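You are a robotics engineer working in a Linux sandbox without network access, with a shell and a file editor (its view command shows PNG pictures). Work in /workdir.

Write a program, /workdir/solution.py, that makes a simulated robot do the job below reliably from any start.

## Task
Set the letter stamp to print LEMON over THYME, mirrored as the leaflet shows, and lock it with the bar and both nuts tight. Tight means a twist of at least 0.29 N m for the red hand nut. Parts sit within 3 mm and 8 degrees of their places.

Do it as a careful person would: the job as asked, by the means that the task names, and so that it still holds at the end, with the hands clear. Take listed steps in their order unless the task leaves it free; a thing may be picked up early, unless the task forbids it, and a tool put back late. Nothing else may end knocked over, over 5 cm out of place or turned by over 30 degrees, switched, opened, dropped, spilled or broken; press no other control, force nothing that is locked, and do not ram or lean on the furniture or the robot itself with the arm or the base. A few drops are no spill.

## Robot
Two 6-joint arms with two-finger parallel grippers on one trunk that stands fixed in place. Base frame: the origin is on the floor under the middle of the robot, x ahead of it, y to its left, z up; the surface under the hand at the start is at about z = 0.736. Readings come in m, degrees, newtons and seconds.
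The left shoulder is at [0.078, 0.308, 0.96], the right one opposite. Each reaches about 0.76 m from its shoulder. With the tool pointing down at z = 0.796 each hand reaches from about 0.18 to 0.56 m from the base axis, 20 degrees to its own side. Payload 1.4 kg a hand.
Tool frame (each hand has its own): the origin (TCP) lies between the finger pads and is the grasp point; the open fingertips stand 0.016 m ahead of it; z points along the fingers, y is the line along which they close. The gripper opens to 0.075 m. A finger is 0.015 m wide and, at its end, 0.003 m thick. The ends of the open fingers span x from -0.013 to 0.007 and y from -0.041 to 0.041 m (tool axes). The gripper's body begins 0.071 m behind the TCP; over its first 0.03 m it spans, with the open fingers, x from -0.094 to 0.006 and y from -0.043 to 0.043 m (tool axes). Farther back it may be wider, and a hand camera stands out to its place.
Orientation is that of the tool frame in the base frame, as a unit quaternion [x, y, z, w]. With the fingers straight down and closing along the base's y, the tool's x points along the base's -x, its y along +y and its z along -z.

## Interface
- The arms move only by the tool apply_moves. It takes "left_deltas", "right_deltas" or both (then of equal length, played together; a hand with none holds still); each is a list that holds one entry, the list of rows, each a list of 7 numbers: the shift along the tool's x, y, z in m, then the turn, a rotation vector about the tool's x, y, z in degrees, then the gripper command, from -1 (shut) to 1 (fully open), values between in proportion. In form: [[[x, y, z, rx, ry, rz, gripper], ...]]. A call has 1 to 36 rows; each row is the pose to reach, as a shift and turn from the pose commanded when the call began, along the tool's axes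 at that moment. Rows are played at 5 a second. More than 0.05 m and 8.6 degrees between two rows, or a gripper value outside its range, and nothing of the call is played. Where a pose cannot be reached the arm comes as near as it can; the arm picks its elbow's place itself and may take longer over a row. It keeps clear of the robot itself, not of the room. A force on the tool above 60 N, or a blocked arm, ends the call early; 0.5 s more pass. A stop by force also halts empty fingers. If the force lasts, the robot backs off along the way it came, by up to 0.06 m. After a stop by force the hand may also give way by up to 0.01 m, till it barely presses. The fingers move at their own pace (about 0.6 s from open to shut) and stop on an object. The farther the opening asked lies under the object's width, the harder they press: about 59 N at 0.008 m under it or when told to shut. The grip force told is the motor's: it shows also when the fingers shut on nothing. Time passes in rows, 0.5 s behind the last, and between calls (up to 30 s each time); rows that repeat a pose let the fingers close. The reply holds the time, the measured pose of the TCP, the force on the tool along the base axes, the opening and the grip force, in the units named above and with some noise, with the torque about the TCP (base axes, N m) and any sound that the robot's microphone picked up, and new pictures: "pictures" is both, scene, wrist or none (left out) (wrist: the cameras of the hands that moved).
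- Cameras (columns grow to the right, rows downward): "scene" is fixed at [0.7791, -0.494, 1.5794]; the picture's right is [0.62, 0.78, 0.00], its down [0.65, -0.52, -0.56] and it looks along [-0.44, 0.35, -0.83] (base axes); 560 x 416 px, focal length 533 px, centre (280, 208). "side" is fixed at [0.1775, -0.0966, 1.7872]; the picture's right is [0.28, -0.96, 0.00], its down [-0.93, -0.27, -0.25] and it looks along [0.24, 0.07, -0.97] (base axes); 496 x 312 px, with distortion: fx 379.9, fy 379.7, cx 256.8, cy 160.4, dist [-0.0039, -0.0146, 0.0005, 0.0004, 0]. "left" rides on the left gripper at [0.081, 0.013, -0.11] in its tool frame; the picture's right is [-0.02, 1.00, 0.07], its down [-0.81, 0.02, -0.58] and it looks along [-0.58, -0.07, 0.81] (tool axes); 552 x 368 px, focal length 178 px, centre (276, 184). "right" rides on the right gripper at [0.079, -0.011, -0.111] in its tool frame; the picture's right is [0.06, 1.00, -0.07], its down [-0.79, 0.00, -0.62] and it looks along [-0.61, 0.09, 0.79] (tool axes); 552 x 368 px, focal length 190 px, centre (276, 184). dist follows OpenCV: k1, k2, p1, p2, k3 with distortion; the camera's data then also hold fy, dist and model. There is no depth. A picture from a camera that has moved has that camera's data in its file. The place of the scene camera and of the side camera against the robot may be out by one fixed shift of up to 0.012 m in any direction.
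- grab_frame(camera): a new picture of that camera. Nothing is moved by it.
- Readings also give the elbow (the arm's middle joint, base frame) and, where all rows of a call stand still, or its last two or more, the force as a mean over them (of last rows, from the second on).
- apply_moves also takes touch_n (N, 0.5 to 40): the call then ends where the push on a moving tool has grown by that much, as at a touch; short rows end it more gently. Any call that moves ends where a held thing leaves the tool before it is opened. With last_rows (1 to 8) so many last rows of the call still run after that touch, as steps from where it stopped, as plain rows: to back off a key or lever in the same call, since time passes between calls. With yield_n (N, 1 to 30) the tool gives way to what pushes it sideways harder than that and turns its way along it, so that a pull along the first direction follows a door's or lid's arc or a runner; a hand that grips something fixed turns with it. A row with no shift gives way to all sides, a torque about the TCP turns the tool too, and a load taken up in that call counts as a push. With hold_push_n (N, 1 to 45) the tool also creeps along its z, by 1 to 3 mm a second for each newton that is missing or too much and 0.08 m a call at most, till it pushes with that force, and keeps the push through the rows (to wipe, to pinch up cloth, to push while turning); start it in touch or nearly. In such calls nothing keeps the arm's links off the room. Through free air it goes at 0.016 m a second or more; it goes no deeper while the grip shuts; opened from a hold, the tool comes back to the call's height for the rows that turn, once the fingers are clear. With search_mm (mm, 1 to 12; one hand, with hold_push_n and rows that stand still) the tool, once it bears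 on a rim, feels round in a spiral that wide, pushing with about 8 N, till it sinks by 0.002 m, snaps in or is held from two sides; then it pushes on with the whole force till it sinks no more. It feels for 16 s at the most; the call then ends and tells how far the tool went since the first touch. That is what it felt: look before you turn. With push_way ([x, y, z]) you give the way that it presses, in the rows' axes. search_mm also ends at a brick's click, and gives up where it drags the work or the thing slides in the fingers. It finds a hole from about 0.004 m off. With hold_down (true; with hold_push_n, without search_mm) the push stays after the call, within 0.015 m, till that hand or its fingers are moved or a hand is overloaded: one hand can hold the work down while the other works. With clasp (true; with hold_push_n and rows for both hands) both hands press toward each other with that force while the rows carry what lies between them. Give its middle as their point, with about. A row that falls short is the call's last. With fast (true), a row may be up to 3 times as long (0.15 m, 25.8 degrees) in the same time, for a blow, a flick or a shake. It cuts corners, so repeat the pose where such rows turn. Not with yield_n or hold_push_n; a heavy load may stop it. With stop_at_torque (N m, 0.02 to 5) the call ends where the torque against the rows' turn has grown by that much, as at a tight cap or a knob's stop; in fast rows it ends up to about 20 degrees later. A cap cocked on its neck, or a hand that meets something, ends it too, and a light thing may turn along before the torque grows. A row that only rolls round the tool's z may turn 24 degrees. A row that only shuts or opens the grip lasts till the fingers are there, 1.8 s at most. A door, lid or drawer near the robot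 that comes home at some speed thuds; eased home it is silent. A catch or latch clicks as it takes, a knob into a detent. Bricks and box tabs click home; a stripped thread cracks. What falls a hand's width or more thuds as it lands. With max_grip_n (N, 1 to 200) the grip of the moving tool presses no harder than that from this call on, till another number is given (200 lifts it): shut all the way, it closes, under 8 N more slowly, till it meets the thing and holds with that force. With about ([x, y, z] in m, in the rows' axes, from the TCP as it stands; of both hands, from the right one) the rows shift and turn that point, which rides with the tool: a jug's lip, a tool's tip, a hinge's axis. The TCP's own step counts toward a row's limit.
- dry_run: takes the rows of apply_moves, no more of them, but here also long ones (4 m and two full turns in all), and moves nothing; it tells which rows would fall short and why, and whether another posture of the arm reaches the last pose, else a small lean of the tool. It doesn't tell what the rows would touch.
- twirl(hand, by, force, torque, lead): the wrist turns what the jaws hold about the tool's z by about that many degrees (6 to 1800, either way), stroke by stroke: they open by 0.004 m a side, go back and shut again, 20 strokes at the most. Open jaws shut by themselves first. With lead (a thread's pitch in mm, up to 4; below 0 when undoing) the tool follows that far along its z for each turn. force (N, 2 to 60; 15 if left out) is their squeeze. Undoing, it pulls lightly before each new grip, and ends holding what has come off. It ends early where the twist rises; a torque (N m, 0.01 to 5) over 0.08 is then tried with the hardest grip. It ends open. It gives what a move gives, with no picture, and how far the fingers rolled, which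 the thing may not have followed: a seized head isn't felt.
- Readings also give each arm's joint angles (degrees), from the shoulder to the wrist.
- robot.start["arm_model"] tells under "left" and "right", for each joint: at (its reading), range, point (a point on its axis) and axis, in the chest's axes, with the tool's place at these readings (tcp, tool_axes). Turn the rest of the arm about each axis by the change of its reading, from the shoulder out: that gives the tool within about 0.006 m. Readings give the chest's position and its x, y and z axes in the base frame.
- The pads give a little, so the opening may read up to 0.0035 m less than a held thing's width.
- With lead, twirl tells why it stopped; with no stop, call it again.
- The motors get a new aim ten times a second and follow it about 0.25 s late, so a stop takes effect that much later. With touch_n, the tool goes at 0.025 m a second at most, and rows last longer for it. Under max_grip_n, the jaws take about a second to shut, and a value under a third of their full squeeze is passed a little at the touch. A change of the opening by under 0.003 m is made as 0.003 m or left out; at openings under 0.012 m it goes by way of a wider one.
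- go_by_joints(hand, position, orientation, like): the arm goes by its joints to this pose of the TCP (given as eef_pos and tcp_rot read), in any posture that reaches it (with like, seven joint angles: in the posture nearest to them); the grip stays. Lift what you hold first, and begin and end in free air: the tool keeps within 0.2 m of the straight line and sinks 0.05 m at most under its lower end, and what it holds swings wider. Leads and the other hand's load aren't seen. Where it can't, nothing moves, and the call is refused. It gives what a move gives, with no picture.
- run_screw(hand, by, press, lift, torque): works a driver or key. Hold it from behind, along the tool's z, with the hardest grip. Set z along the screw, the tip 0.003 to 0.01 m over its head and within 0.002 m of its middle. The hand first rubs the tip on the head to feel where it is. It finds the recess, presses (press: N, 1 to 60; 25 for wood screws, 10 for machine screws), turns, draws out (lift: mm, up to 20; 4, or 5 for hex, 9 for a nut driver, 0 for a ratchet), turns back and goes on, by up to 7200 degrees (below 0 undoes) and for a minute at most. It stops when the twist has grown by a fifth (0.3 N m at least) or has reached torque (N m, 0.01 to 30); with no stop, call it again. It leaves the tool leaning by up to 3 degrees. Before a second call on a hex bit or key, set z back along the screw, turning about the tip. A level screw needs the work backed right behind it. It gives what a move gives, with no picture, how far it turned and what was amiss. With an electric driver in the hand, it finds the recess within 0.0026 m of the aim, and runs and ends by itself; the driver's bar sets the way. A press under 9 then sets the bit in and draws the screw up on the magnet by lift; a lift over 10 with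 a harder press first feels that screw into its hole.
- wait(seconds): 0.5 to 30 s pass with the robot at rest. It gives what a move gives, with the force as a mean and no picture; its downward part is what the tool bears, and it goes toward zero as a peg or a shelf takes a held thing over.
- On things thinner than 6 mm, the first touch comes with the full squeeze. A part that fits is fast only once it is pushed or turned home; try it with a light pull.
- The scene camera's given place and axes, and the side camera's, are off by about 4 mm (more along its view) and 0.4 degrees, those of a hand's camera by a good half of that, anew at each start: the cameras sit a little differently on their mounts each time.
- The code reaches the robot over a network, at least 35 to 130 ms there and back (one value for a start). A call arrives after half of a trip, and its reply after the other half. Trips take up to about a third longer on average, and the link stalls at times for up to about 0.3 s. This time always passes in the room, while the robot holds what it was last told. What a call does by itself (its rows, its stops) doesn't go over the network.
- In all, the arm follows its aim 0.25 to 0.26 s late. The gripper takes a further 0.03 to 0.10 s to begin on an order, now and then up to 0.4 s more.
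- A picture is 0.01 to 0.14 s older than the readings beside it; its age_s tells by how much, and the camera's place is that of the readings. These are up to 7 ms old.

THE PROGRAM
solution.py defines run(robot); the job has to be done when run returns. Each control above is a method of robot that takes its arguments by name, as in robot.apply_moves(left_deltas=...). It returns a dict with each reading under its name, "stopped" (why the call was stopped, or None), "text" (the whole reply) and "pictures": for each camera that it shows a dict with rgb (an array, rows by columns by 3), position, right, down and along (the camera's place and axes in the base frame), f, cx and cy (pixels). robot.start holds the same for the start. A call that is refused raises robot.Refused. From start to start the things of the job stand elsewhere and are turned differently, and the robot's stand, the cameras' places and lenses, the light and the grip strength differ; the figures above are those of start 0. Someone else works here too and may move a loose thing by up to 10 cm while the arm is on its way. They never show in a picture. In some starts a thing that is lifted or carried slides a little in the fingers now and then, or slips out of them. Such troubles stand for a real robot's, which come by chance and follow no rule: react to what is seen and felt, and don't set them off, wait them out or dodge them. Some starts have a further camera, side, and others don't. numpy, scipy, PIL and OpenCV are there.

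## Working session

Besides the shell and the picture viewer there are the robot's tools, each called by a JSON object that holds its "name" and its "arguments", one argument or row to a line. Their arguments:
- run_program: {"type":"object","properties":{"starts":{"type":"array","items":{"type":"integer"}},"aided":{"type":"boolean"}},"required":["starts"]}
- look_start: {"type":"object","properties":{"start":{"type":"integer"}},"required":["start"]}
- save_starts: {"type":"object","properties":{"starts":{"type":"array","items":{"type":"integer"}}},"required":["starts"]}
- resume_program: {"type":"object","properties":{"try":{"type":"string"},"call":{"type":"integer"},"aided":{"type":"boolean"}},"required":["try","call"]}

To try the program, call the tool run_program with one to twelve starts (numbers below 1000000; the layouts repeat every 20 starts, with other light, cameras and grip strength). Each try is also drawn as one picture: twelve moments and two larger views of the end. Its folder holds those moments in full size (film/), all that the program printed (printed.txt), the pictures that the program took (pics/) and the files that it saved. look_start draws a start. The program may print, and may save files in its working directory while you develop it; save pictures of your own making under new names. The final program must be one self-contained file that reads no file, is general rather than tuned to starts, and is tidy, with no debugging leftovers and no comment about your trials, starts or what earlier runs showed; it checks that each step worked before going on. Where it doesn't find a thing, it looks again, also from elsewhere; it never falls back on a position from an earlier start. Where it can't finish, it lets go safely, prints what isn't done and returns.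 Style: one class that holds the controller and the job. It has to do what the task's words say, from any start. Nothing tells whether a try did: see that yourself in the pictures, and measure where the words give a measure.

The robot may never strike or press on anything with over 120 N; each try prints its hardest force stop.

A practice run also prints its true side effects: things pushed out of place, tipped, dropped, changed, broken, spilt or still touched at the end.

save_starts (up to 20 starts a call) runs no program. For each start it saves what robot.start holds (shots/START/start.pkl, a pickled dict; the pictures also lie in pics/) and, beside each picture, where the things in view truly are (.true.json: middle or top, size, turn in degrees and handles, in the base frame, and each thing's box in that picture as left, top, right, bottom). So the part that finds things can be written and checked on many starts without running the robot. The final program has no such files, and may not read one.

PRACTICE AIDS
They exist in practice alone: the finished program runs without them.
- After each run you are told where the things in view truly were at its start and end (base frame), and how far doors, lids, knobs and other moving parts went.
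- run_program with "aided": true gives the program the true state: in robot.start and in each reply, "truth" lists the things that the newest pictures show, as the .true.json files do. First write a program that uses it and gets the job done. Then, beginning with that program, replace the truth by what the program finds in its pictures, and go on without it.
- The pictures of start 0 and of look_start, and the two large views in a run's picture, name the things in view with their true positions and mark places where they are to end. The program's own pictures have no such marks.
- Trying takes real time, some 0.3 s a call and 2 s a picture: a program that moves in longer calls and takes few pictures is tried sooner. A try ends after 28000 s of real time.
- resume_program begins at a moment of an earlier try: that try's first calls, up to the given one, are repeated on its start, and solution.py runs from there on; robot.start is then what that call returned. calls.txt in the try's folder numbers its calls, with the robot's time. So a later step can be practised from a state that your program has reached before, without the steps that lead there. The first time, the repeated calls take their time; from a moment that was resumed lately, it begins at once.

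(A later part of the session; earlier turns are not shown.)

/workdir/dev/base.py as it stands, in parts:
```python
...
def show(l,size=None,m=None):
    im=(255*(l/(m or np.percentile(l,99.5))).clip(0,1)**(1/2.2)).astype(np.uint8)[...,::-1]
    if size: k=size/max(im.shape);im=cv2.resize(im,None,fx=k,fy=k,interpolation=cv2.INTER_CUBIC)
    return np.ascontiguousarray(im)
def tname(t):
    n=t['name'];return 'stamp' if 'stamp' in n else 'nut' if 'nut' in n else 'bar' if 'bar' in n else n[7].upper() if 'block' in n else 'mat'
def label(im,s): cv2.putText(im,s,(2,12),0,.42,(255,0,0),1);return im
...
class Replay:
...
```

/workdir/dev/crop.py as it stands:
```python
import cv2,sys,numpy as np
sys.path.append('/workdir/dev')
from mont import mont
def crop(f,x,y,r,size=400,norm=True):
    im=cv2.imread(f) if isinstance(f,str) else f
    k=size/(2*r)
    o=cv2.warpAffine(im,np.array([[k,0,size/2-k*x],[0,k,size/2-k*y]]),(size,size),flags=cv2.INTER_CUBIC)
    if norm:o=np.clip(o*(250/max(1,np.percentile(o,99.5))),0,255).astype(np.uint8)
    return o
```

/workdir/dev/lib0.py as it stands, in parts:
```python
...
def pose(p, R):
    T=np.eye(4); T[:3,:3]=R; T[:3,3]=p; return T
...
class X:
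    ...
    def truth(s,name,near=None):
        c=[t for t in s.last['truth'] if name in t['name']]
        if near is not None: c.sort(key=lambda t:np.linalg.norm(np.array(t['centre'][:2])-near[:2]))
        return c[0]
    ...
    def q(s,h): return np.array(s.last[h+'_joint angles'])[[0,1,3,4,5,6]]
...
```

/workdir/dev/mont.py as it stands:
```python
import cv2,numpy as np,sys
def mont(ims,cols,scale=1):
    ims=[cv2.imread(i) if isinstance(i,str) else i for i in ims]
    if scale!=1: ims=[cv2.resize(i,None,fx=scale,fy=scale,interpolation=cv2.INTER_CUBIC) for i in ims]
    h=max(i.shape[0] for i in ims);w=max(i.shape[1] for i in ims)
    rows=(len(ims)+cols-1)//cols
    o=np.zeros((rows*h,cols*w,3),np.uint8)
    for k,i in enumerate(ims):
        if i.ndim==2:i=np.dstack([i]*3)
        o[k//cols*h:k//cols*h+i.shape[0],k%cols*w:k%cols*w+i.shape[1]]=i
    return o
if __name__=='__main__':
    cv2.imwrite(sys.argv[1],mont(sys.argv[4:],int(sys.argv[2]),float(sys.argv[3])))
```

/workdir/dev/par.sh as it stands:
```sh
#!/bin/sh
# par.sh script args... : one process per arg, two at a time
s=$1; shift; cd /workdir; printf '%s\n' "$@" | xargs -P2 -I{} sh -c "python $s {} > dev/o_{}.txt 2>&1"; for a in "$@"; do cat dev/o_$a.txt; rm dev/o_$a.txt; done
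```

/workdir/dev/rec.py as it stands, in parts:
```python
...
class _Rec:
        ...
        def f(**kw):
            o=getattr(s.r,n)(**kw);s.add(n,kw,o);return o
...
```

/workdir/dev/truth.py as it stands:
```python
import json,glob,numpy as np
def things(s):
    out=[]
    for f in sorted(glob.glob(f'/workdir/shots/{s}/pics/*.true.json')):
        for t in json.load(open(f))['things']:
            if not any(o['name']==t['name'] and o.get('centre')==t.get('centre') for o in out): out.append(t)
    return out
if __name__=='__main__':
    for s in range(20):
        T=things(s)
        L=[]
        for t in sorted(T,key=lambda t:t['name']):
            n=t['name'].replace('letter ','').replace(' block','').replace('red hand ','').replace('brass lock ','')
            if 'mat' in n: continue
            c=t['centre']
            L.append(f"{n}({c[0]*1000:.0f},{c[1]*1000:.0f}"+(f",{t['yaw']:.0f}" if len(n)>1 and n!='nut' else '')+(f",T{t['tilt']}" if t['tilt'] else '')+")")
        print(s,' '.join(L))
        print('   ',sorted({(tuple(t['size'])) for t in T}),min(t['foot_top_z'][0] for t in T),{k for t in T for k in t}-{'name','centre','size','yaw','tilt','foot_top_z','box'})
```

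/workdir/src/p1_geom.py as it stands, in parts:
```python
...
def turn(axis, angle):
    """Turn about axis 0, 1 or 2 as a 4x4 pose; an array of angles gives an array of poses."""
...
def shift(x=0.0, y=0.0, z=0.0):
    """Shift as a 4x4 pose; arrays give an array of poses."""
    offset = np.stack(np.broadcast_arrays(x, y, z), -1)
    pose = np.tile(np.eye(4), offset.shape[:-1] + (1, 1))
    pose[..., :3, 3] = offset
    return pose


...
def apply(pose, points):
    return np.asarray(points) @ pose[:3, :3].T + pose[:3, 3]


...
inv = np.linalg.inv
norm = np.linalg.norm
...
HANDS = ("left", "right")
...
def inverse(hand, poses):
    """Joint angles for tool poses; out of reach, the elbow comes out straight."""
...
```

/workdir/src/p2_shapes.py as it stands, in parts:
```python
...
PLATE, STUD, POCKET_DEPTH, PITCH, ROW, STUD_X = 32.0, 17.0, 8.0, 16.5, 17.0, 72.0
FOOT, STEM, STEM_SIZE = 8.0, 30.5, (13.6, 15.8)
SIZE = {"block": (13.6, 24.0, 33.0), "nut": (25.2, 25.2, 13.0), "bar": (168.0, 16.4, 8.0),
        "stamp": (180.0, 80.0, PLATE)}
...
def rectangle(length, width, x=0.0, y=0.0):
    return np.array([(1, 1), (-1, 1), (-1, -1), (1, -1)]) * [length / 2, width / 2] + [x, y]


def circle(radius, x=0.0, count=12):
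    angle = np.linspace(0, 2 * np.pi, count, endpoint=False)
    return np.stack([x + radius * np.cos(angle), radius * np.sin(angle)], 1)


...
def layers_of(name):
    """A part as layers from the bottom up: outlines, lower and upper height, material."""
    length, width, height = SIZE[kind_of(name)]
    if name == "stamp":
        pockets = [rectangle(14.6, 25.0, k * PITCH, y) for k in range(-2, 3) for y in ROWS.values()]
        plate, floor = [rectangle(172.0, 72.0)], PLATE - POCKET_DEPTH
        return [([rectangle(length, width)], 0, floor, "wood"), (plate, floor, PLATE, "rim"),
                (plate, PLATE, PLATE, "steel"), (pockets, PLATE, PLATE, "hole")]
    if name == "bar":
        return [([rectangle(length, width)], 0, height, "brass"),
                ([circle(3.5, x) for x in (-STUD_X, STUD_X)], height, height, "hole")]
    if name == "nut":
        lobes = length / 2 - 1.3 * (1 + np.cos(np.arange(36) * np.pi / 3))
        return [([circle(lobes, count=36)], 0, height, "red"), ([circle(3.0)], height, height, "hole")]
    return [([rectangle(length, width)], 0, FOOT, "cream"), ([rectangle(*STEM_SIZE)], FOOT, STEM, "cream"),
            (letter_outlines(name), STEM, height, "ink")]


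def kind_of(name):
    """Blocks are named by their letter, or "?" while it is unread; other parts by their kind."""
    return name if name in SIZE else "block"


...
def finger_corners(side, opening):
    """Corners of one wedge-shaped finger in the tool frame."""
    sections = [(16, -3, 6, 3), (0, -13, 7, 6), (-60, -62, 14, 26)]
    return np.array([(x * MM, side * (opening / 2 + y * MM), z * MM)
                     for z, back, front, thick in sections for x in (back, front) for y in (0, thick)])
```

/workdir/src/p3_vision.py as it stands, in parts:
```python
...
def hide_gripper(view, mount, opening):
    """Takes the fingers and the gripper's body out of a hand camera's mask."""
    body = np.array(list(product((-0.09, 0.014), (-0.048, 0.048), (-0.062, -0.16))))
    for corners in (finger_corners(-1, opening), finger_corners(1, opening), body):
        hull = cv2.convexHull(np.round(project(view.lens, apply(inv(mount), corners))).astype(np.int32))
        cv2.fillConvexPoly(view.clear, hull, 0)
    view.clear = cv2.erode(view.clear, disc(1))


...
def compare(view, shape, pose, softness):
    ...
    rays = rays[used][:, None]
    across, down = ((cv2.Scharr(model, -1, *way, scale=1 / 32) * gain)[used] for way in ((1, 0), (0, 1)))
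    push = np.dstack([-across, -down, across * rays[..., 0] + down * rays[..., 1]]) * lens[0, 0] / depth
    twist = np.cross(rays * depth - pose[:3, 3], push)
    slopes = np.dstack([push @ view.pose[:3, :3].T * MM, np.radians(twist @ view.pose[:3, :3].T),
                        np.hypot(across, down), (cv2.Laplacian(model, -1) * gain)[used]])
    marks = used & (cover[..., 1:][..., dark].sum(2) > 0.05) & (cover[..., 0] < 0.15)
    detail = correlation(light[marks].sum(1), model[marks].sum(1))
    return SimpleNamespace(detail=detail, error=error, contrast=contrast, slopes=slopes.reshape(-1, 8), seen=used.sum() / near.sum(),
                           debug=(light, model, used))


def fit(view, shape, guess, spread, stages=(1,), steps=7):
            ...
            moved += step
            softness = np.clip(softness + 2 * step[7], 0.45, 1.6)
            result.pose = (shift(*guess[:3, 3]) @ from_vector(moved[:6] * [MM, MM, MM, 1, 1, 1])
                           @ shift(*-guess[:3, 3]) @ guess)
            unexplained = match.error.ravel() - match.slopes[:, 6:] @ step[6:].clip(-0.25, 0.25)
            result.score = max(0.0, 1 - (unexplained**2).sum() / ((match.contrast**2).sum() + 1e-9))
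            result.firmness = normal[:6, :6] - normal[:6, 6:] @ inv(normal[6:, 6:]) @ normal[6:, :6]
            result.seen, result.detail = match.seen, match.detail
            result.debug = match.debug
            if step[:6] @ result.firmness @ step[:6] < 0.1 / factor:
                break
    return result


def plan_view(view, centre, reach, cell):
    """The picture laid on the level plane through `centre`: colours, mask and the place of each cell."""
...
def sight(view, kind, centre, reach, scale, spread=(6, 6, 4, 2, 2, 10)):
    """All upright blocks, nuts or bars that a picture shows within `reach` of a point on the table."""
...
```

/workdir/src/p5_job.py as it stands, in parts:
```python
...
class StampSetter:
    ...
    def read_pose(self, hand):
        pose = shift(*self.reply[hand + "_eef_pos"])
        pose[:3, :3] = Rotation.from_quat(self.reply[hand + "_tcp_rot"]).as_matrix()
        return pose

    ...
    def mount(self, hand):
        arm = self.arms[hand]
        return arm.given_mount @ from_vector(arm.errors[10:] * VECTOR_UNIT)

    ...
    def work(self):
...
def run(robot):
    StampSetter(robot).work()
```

View /workdir/dev/a.png

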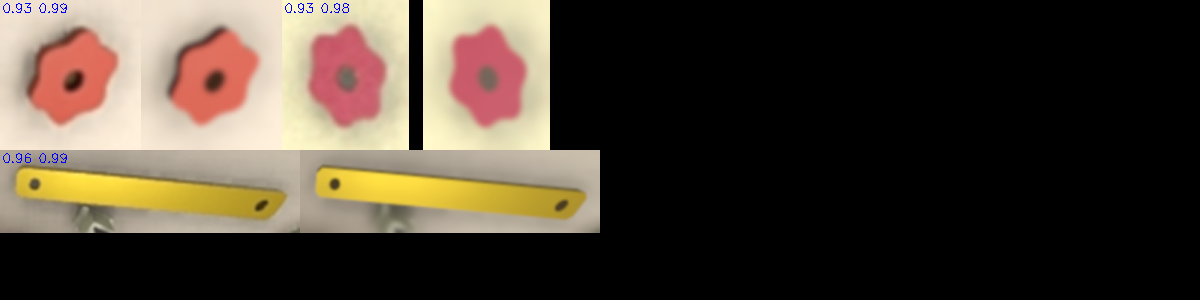

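```bash
cd /workdir && python - <<'EOF'
import re
p='src/p2_shapes.py';s=open(p).read()
s=s.replace('"nut": (25.2, 25.2, 13.0), "bar": (168.0, 16.4, 8.0)','"nut": (25.2, 25.2, 13.0), "bar": (167.6, 16.2, 8.0)')
s=s.replace('''        return [([rectangle(length, width)], 0, height, "brass"),
                ([circle(3.5, x) for x in (-STUD_X, STUD_X)], height, height, "hole")]''','''        outline = rectangle(length - 8, width - 8).repeat(3, 0) + circle(4.2) @ turn(2, -15)[:2, :2]
        return [([outline], 0, height, "brass"), ([circle(3.5, x) for x in (-STUD_X, STUD_X)], height, height, "hole")]''')
s=s.replace('''        lobes = length / 2 - 1.3 * (1 + np.cos(np.arange(36) * np.pi / 3))
        return [([circle(lobes, count=36)], 0, height, "red"), ([circle(3.0)], height, height, "hole")]''','''        lobes = circle(12.75 - 1.25 * np.cos(np.arange(36) * np.pi / 3), count=36)
        return [([circle(8.0)], 0, 3, "red"), ([lobes], 3, height, "red"), ([circle(3.5)], height, height, "hole")]''')
s=s.replace("(-60, -62, 14, 26)]","(-67, -68, 15, 28)]")
open(p,'w').write(s)
p='src/p3_vision.py';s=open(p).read()
s=s.replace("(-0.062, -0.16)","(-0.066, -0.16)")
s=s.replace("return SimpleNamespace(detail=detail, error","return SimpleNamespace(colours=colours, areas=share.sum(0), behind=behind[used].mean(0), detail=detail, error")
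s=s.replace("result.debug = match.debug","result.debug = match.debug\n            result.colours, result.areas, result.behind = match.colours, match.areas, match.behind")
open(p,'w').write(s)
EOF
cat > dev/t15.py <<'EOF'
exec(open('/workdir/dev/base.py').read())
s=int(sys.argv[1]);V,z,sc,T=pickle.load(open(f'dev/tv_{s}.pkl','rb'));J=StampSetter(Replay(f'014_start{s}'));O=[];t0=time.time()
for v in V:
    v.clear=np.ones_like(v.clear);hide_gripper(v,J.mount(v.hand)@shift(-.0008,0,-.0027),.075)
    for kind in('block','nut','bar'):
        for k in sight(v,kind,np.array([*v.pose[:2,3],z]),.26,sc):
            t=min(T,key=lambda t:norm(k.pose[:2,3]-t['centre'][:2]));e=norm(k.pose[:2,3]-t['centre'][:2])
            k.truth=tname(t) if e<.008 else '-';k.dist=norm(k.pose[:3,3]-v.pose[:3,3]);k.steep=(v.pose[2,3]-z-.03)/k.dist;k.view=None;k.s=s;k.med=np.median(v.light[v.clear>0],0);k.dz=k.pose[2,3]-t['foot_top_z'][0];k.e=e;O.append(k)
print(s,time.time()-t0,len(O));pickle.dump(O,open(f'dev/k_{s}.pkl','wb'))
EOF
sh dev/par.sh dev/t15.py 1 13 14 17 3 6
cat > dev/t16.py <<'EOF'
exec(open('/workdir/dev/base.py').read())
O=sum((pickle.load(open(f'dev/k_{s}.pkl','rb')) for s in(1,13,14,17,3,6)),[])
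for kind in('block','nut','bar'):
  for lab,f in(('true',lambda k:k.truth==k.name),('confused',lambda k:k.truth not in(k.name,'-') and kind_of(k.truth)==kind),('false',lambda k:k.truth=='-' or kind_of(k.truth)!=kind)):
    K=[k for k in O if kind_of(k.name)==kind and f(k)]
    if K:
        print(kind,lab,len(K))
        for nm,g in dict(score=lambda k:k.score,detail=lambda k:k.detail,seen=lambda k:k.seen,dist=lambda k:k.dist,dz=lambda k:k.dz*1000).items(): print('   ',nm,np.percentile([g(k) for k in K],[2,10,25,50,75,90,98]))
F=sorted([k for k in O if k.truth!=k.name and k.name not in 'AR'],key=lambda k:-k.score*k.detail)[:32];ims=[]
for r in F: ims+=[label(show(r.debug[0],110),f'{r.name}/{r.truth[:3]} {r.s} {r.dist:.2f}'),label(show(r.debug[1],110),f'{r.score:.2f} {r.detail:.2f}')]
cv2.imwrite('dev/a.png',mont(ims,12))
EOF
python dev/t16.py
```

```text
1 55.46487092971802 244
13 51.6738555431366 183
14 48.88820004463196 267
17 48.318416118621826 197
3 43.51760387420654 196
6 52.43784499168396 180
block true 399
    score [0.6  0.69 0.75 0.82 0.87 0.91 0.94]
    detail [0.83 0.89 0.92 0.95 0.97 0.98 0.99]
    seen [0.96 1.   1.   1.   1.   1.   1.  ]
    dist [0.22 0.24 0.25 0.28 0.3  0.33 0.37]
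    dz [-6.04 -3.53 -1.9  -0.61  0.88  2.75  5.37]
block confused 41
    score [0.54 0.61 0.69 0.76 0.83 0.89 0.94]
    detail [0.29 0.66 0.73 0.86 0.89 0.92 0.96]
    seen [0.93 1.   1.   1.   1.   1.   1.  ]
    dist [0.24 0.28 0.28 0.31 0.33 0.35 0.38]
    dz [-3.61 -3.25 -1.82 -0.92  0.04  0.82  1.58]
block false 691
    score [0.5  0.52 0.54 0.6  0.7  0.79 0.95]
    detail [0.21 0.43 0.61 0.81 0.91 0.95 0.97]
    seen [0.91 1.   1.   1.   1.   1.   1.  ]
    dist [0.22 0.24 0.27 0.31 0.34 0.36 0.39]
    dz [-4.75 -3.03 -1.09 -0.01  0.79  1.63  3.04]
nut true 68
    score [0.52 0.68 0.8  0.89 0.93 0.95 0.96]
    detail [-0.02  0.42  0.83  0.95  0.98  0.99  0.99]
    seen [1. 1. 1. 1. 1. 1. 1.]
    dist [0.22 0.24 0.26 0.28 0.3  0.34 0.37]
    dz [-2.52 -0.17  0.44  1.51  2.6   3.34  4.79]
nut false 2
    score [0.51 0.52 0.55 0.58 0.62 0.64 0.65]
    detail [-0.24 -0.17 -0.04  0.17  0.38  0.5   0.57]
    seen [1. 1. 1. 1. 1. 1. 1.]
    dist [0.3  0.3  0.3  0.31 0.32 0.32 0.32]
    dz [0.2  0.22 0.25 0.3  0.35 0.38 0.4 ]
bar true 52
    score [0.58 0.65 0.81 0.9  0.93 0.94 0.96]
    detail [0.64 0.9  0.94 0.97 0.98 0.99 0.99]
    seen [0.58 0.79 1.   1.   1.   1.   1.  ]
    dist [0.22 0.24 0.25 0.27 0.29 0.32 0.35]
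    dz [-1.62  0.38  1.75  3.11  4.94  6.5  10.27]
bar false 14
    score [0.56 0.56 0.61 0.65 0.68 0.69 0.79]
    detail [-0.08  0.01  0.19  0.35  0.66  0.72  0.74]
    seen [0.5  0.66 1.   1.   1.   1.   1.  ]
    dist [0.25 0.25 0.26 0.3  0.34 0.35 0.37]
    dz [-2.95 -2.13 -1.45  0.67  4.7   6.57  7.9 ]
```

View /workdir/dev/a.png

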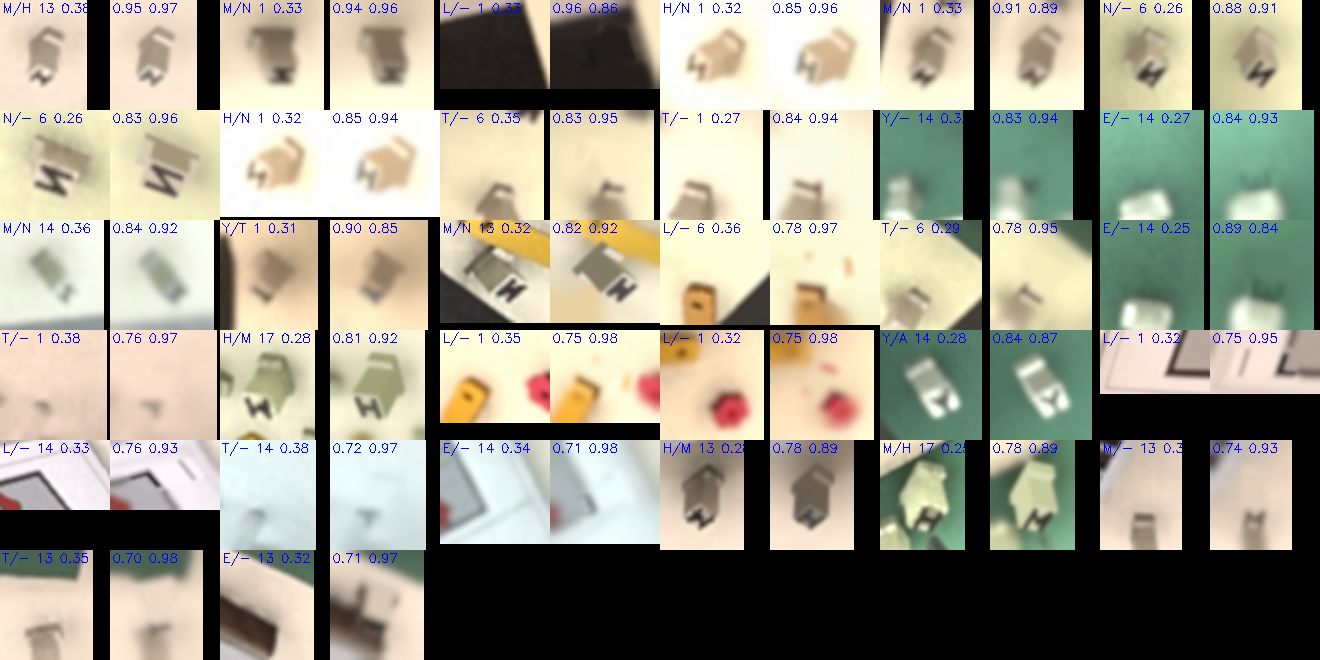

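```bash
cd /workdir && cat > dev/t17.py <<'EOF'
exec(open('/workdir/dev/base.py').read())
import warnings;warnings.simplefilter('ignore')
ims=[]
for s in(1,13,14,17,3,6):
    V,z,sc,T=pickle.load(open(f'dev/tv_{s}.pkl','rb'));A=[]
    for v in V:
        l,c,p=plan_view(v,np.array([.45,0,z]),.6,.004);l=l.copy();c&=norm(p-v.pose[:3,3],axis=2)<.5;c&=apply(inv(v.pose),p)[...,2]>.05
        l[~c]=np.nan;A.append(l)
    M=np.nan_to_num(np.nanmedian(A,0))
    ims.append(label(np.ascontiguousarray(np.rot90(show(M[:,70:260],440))),str(s)))
cv2.imwrite('dev/a.png',mont(ims,3))
EOF
python dev/t17.py
```

```text
(no output)
```

View /workdir/dev/a.png

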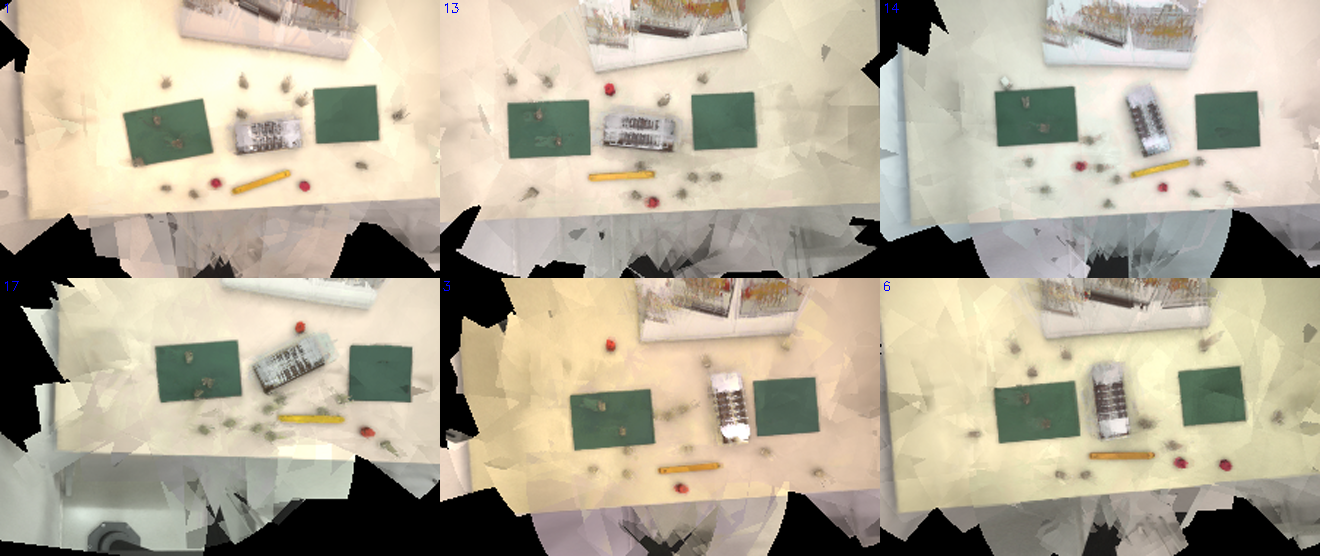

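```bash
cd /workdir && cat > dev/t18.py <<'EOF'
exec(open('/workdir/dev/base.py').read())
from truth import things
print([ [t['yaw'] for t in things(s) if 'stamp' in t['name']][0] for s in range(20)])
for s in(1,13,17):
    R=Replay(f'014_start{s}');J=StampSetter(R);L=[];op=J.play
    def play(h,q,**k):
        b=inverse(h,J.read_pose(h));r=op(h,q,**k);m=inverse(h,J.read_pose(h));L.append((h,m,q[-1]-m,m-b,len(q)));return r
    J.play=play;J.take_stock=lambda *a:0;J.work()
    for h in HANDS:
        lag=np.array([l[2] for l in L if l[0]==h]);d=np.array([l[3] for l in L if l[0]==h]);o=[]
        for j in range(6):
            m=abs(d[:,j])>1.5;A=np.c_[np.ones(m.sum()),np.sign(d[m,j])];c=np.linalg.lstsq(A,lag[m,j],rcond=None)[0];o.append(f'{c[0]:.2f},{c[1]:.2f}±{np.std(lag[m,j]-A@c):.2f}')
        print(s,h[0],' | '.join(o))
print([l[4] for l in L]);print(R.log[-3][2]['text'][:1500])
EOF
python dev/t18.py; cat dev/lib0.py | head -80
```

```text
[13.0, -83.0, -6.0, -171.0, -52.0, 89.0, -172.0, -95.0, -81.0, 175.0, -171.0, 139.0, 89.0, 85.0, -162.0, 114.0, -1.0, -64.0, -79.0, -110.0]
1 l 0.01,0.02±0.17 | -0.12,0.32±0.32 | 0.06,0.29±0.60 | -0.14,0.50±0.53 | -0.05,0.49±0.11 | -0.00,0.52±0.14
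1 r 0.04,0.00±0.08 | -0.04,0.19±0.39 | 0.04,-0.10±0.61 | 0.05,0.37±0.21 | -0.03,0.46±0.09 | 0.03,0.66±0.11
13 l 0.07,0.03±0.05 | 0.03,0.34±0.20 | -0.18,0.18±0.36 | 0.06,0.40±0.28 | 0.14,0.58±0.08 | -0.07,0.65±0.12
13 r 0.03,-0.03±0.08 | -0.05,0.29±0.20 | 0.06,0.08±0.43 | -0.13,0.38±0.36 | 0.01,0.33±0.07 | 0.05,0.70±0.18
17 l -1.36,2.15±7.43 | 5.04,4.74±11.66 | -6.75,5.76±13.29 | 0.49,0.28±1.48 | -0.43,0.20±0.23 | -2.16,2.95±5.91
17 r 0.01,0.03±0.19 | -0.63,0.16±0.39 | 0.64,-0.05±0.61 | -0.50,0.40±0.46 | -0.12,0.57±0.11 | -0.28,0.49±0.26
[14, 7, 13, 14, 5, 5, 9, 3, 16, 8, 6, 3, 5, 13, 5, 5, 20, 9, 7, 7, 7, 7, 13, 3, 7, 6, 6, 7, 17, 7, 7, 20]
t: 72.4
left_eef_pos: [0.2946, 0.4149, 0.94]
left_tcp_rot: [0.03, 0.999, 0.005, 0.021]
left_ft_force: [19.6, -29.0, 0.9]
left_torque: [0.13, -0.4, -0.05]
left_opening: 0.075
left_grasp_force: 0.1
left_joint angles: [-22.3, 4.7, 0.0, 108.5, 64.4, 89.5, -25.7]
left_elbow: [0.098, 0.316, 1.2231]
right_eef_pos: [0.5947, -0.0123, 0.8726]
right_tcp_rot: [0.856, -0.453, 0.148, -0.2]
right_ft_force: [11.2, 8.1, -0.6]
right_torque: [0.01, 0.1, -0.04]
right_opening: 0.075
right_grasp_force: 0.1
right_joint angles: [33.5, 56.3, 0.0, 53.5, 41.7, 93.9, -91.8]
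right_elbow: [0.2599, -0.168, 1.107]
right joints allow a turn about the tool's z of: [40.0, -20.0]
the left forearm leant on something, up to 35 N
chest position: [0.0006, -0.0008, 0.96]
chest axes: [[1.0, 0.0, -0.0006], [0.0, 1.0, 0.0012], [0.0006, -0.0012, 1.0]]
hardest press of base, trunk or arm so far: 42 N
stops so far: 1
import pickle, time
import numpy as np, cv2
from scipy.spatial.transform import Rotation as Rot

def pose(p, R):
    T=np.eye(4); T[:3,:3]=R; T[:3,3]=p; return T
def rv(v): return Rot.from_rotvec(v,degrees=True).as_matrix()
DOWN=np.diag([-1.,1.,-1.])
def down(yaw=0,pitch=0): return rv([0,0,yaw])@rv([0,-pitch,0])@DOWN
class X:
    def __init__(s,robot):
        s.r=robot; s.last=robot.start; s.log=[]
        s.cmd={h:s.meas(h) for h in('left','right')}
        s.g={'left':1.,'right':1.}
        s.rec('start',robot.start)
    def meas(s,h):
        return pose(s.last[h+'_eef_pos'],Rot.from_quat(s.last[h+'_tcp_rot']).as_matrix())
    def rec(s,tag,o):
        d=dict(o); d['tag']=tag; d['cmd']={h:T.copy() for h,T in s.cmd.items()}; d['wall']=time.time(); s.log.append(d)
    def save(s):
        pickle.dump(s.log,open('log.pkl','wb'))
    def go(s,h,T=None,g=None,step=0.03,astep=8,hold=0,tag='',n=None,quiet=False,**kw):
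        if T is None: T=s.cmd[h]
        if g is not None: s.g[h]=g
        D=np.linalg.inv(s.cmd[h])@T
        w=Rot.from_matrix(D[:3,:3]).as_rotvec(degrees=True)
        if n is None: n=int(max(1,np.ceil(np.linalg.norm(D[:3,3])/step),np.ceil(np.linalg.norm(w)/astep)))
        rows=[[*map(float,D[:3,3]*k/n),*map(float,w*k/n),float(s.g[h])] for k in range(1,n+1)]
        rows+= [rows[-1]]*hold
        o=s.r.apply_moves(**{h+'_deltas':[rows]},**kw)
        s.last=o; s.cmd[h]=T.copy(); s.rec(tag,o)
        M=s.meas(h)
        if not quiet: print(len(s.log)-1,tag,h,'t',o['t'],'cmd',np.round(T[:3,3]*1000,1),'err',np.round((M[:3,3]-T[:3,3])*1000,1),np.round(Rot.from_matrix(M[:3,:3]@T[:3,:3].T).as_rotvec(degrees=True),1),'F',o[h+'_ft_force'],'op',o[h+'_opening'],o[h+'_grasp_force'],o['stopped'] or '')
        return o
    def pic(s,c,tag=''):
        o=s.r.grab_frame(camera=c); s.rec('pic '+tag,o); return o
    def truth(s,name,near=None):
        c=[t for t in s.last['truth'] if name in t['name']]
        if near is not None: c.sort(key=lambda t:np.linalg.norm(np.array(t['centre'][:2])-near[:2]))
        return c[0]
    def show(s,name,h='right'):
        t=s.truth(name,s.meas(h)[:3,3]); print('    truth',name,t['centre'],t['yaw'],t['tilt'],t['foot_top_z'],'tcp',s.last[h+'_eef_pos'])
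    def rows(s,h,Ts,tag='',**kw):
        I=np.linalg.inv(s.cmd[h]); rows=[]
        for T in Ts:
            D=I@T; rows.append([*map(float,D[:3,3]),*map(float,Rot.from_matrix(D[:3,:3]).as_rotvec(degrees=True)),float(s.g[h])])
        o=s.r.apply_moves(**{h+'_deltas':[rows]},**kw)
        s.last=o; s.cmd[h]=T.copy(); s.rec(tag,o); M=s.meas(h)
        print(len(s.log)-1,tag,h,'t',o['t'],'cmd',np.round(T[:3,3]*1000,1),'err',np.round((M[:3,3]-T[:3,3])*1000,1),np.round(Rot.from_matrix(M[:3,:3]@T[:3,:3].T).as_rotvec(degrees=True),1),'F',o[h+'_ft_force'],o['stopped'] or '')
        return o
    def fk(s,h,q):
        m=s.r.start['arm_model'][h]; T=np.eye(4)
        for i,j in enumerate((0,1,3,4,5,6)):
            a=np.array(m['axis'][j]); R=rv(a/np.linalg.norm(a)*(q[i]-m['at'][j])); p=np.array(m['point'][j]); T=T@pose(p-R@p,R)
        return pose([0,0,.96],np.eye(3))@T@pose(m['tcp'],Rot.from_matrix(np.array(m['tool_axes']).T).as_matrix())
    def q(s,h): return np.array(s.last[h+'_joint angles'])[[0,1,3,4,5,6]]
    def dither(s,h,amp,n,T=None,**kw):
        q=s.q(h); I=np.linalg.inv(s.fk(h,q)); T=s.cmd[h] if T is None else T
        return s.rows(h,[T@I@s.fk(h,q+np.array(amp)*(-1)**k*(1-k/n)) for k in range(n+1)],tag='dither%d'%n,**kw)
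    def extra(s,o):
        print('   >>',[l for l in o['text'].split('\n') if not l.startswith(('left_','chest','right_elbow','right joints'))])
```

```bash
cd /workdir && cat > dev/t19.py <<'EOF'
exec(open('/workdir/dev/base.py').read())
for d in sorted(glob.glob('runs/01[34]_*')):
    L=pickle.load(open(d+'/log.pkl','rb'));p=0
    for i,(n,k,o) in enumerate(L):
        p+=bool(o['pictures'])
        if o.get('stopped') or 'leant' in o['text']:
            print(d,i,p-1,o['stopped'],[l for l in o['text'].split('\n') if not l.startswith(('right','chest'))]);print(L[i-2][2]['left_joint angles'],L[i-2][2]['left_eef_pos']);break
EOF
python dev/t19.py; ls runs/014_start17/pics | head -20; python dev/mont.py dev/a.png 2 1 runs/014_start17/pics/000_*.png
```

```text
runs/013_start14 29 16 None ['t: 29.7', 'left_eef_pos: [0.5888, 0.4649, 0.8267]', 'left_tcp_rot: [0.8, -0.58, 0.12, -0.094]', 'left_ft_force: [19.4, -30.7, 1.6]', 'left_torque: [1.07, 0.32, -0.01]', 'left_opening: 0.0749', 'left_grasp_force: 0.0', 'left_joint angles: [-23.7, 56.8, 0.0, 58.8, 48.0, 83.7, 85.3]', 'left_elbow: [0.2811, 0.397, 1.104]', "left joints allow a turn about the tool's z of: [70.0, -20.0]", 'the left forearm leant on something, up to 38 N', 'hardest press of base, trunk or arm so far: 37 N']
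[-11.4, 58.6, 0.0, 52.2, 59.9, 88.2, 71.0] [0.5786, 0.3571, 0.828]
runs/013_start17 3 2 None ['t: 3.5', 'left_eef_pos: [0.2892, 0.4125, 0.9375]', 'left_tcp_rot: [0.015, 1.0, 0.003, 0.007]', 'left_ft_force: [20.0, -24.5, 1.9]', 'left_torque: [0.08, -0.16, 0.04]', 'left_opening: 0.075', 'left_grasp_force: 0.0', 'left_joint angles: [-22.1, 5.0, 0.0, 108.9, 65.2, 90.1, -23.8]', 'left_elbow: [0.1, 0.3161, 1.2231]', "left joints allow a turn about the tool's z of: [90.0, -150.0]", 'the left forearm leant on something, up to 32 N', 'hardest press of base, trunk or arm so far: 32 N']
000_left.json
000_left.png
000_right.json
000_right.png
000_scene.json
000_scene.png
000_side.json
000_side.png
001_left.json
001_left.png
002_right.json
002_right.png
006_scene.json
006_scene.png
007_right.json
007_right.png
008_left.json
008_left.png
009_side.json
009_side.pngTraceback (most recent call last):
  File "/workdir/dev/t19.py", line 7, in <module>
    print(d,i,p-1,o['stopped'],[l for l in o['text'].split('\n') if not l.startswith(('right','chest'))]);print(L[i-2][2]['left_joint angles'],L[i-2][2]['left_eef_pos']);break
                                                                                                                ~~~~~~~~~^^^^^^^^^^^^^^^^^^^^^
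KeyError: 'left_joint angles'
```

View /workdir/dev/a.png

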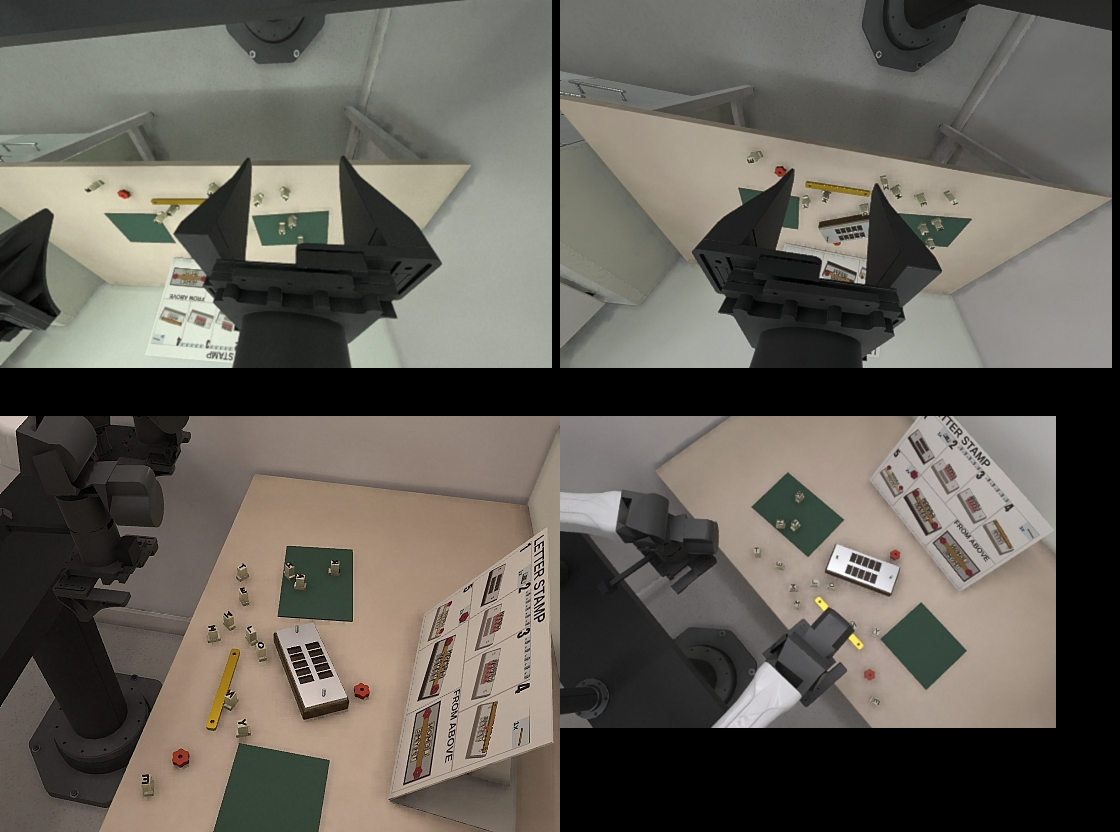

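```bash
cd /workdir
cat > dev/t16.py <<'EOF'
exec(open('/workdir/dev/base.py').read())
for s in(1,13,14,17,3,6):
    O=[k for k in pickle.load(open(f'dev/k_{s}.pkl','rb')) if k.score*k.detail>.52];G=[]
    for k in sorted(O,key=lambda k:-k.score*k.detail):
        g=[g for g in G if kind_of(g[0].name)==kind_of(k.name) and norm((g[0].pose-k.pose)[:2,3])<.007]
        if g:g[0].append(k)
        else:G.append([k])
    out=[]
    for g in G:
        V={}
        for k in g: V[k.name]=V.get(k.name,0)+(k.score*k.detail-.5)*(.25/k.dist)**4
        n=max(V,key=V.get);out.append((sum(V.values()),n,g[0].truth,len(g),V[n]/sum(V.values())))
    print(s,len(O),' '.join(f"{n}{'' if n==t else '!'+t}:{w:.2f}x{c}"+(f'({p:.1f})' if p<.8 else '') for w,n,t,c,p in sorted(out)[::-1][:20]))
EOF
python dev/t16.py
```

```text
1 153 M:1.87x10 nut:1.86x6 nut:1.76x7 bar:1.73x7 L:1.71x12 N:1.39x9(0.5) M:1.30x7 H:1.12x7 E:0.87x6 Y:0.81x5 A:0.80x5 O:0.77x4 T:0.69x6 bar:0.67x2 E:0.53x3 T!-:0.21x1 A:0.18x1 L!-:0.15x1 T!-:0.13x2(0.5) L!-:0.11x1
13 110 M:1.95x8 M:1.93x10 T:1.61x8 N:1.59x8 O:1.45x8 bar:1.38x7 E:1.09x7 nut:1.02x3 nut:0.94x5 Y:0.56x4 L:0.47x2 R:0.40x4 E:0.38x3 A:0.33x2 T!-:0.09x1 L!-:0.09x1 M!H:0.08x1 E!-:0.07x1 M!-:0.07x1 L!-:0.06x1
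14 158 nut:2.56x9 A:2.40x9 bar:2.38x8 T:1.98x7 M:1.86x11 Y:1.70x9 H:1.57x8 E:1.42x7 E:1.24x8 nut:1.13x4 O:1.11x6 M:0.78x3 bar:0.55x2 N:0.37x3 L!-:0.25x6(0.8) E!-:0.25x1 E!-:0.21x1 Y!-:0.19x2(0.6) L!-:0.12x2 R:0.11x3(0.5)
17 121 L:2.25x10 M:2.12x9 bar:1.88x8 nut:1.75x3 O:1.75x5 A:1.72x7 H:1.13x4(0.7) nut:1.06x5 M:1.02x3 Y:1.02x5 N:0.96x8 E:0.93x6 T:0.87x4 R:0.79x4 L:0.46x1 Y:0.36x2 E:0.34x2 A!-:0.18x1 A!-:0.12x1 L!-:0.12x1
3 118 A:2.10x9 bar:1.21x6 N:1.16x10 L:0.96x7 E:0.94x8 H:0.92x9 Y:0.89x6 nut:0.89x5 E:0.77x7 O:0.67x6 nut:0.49x3 M:0.39x5 R:0.36x2 M:0.25x2 T:0.16x2 T!-:0.14x1 M!-:0.09x1 L!-:0.08x4 E!-:0.07x1 L!-:0.06x2
6 106 A:2.23x8 bar:2.21x8 Y:2.11x9 M:1.61x7 T:1.09x7 H:0.89x6 nut:0.76x2 M:0.75x5 N!-:0.63x3 nut:0.60x2 L:0.49x3 E:0.45x3 O:0.43x2 E:0.43x4 R:0.41x4 nut:0.36x1 M:0.35x1 bar:0.26x1 bar:0.22x1 T!-:0.14x1
```

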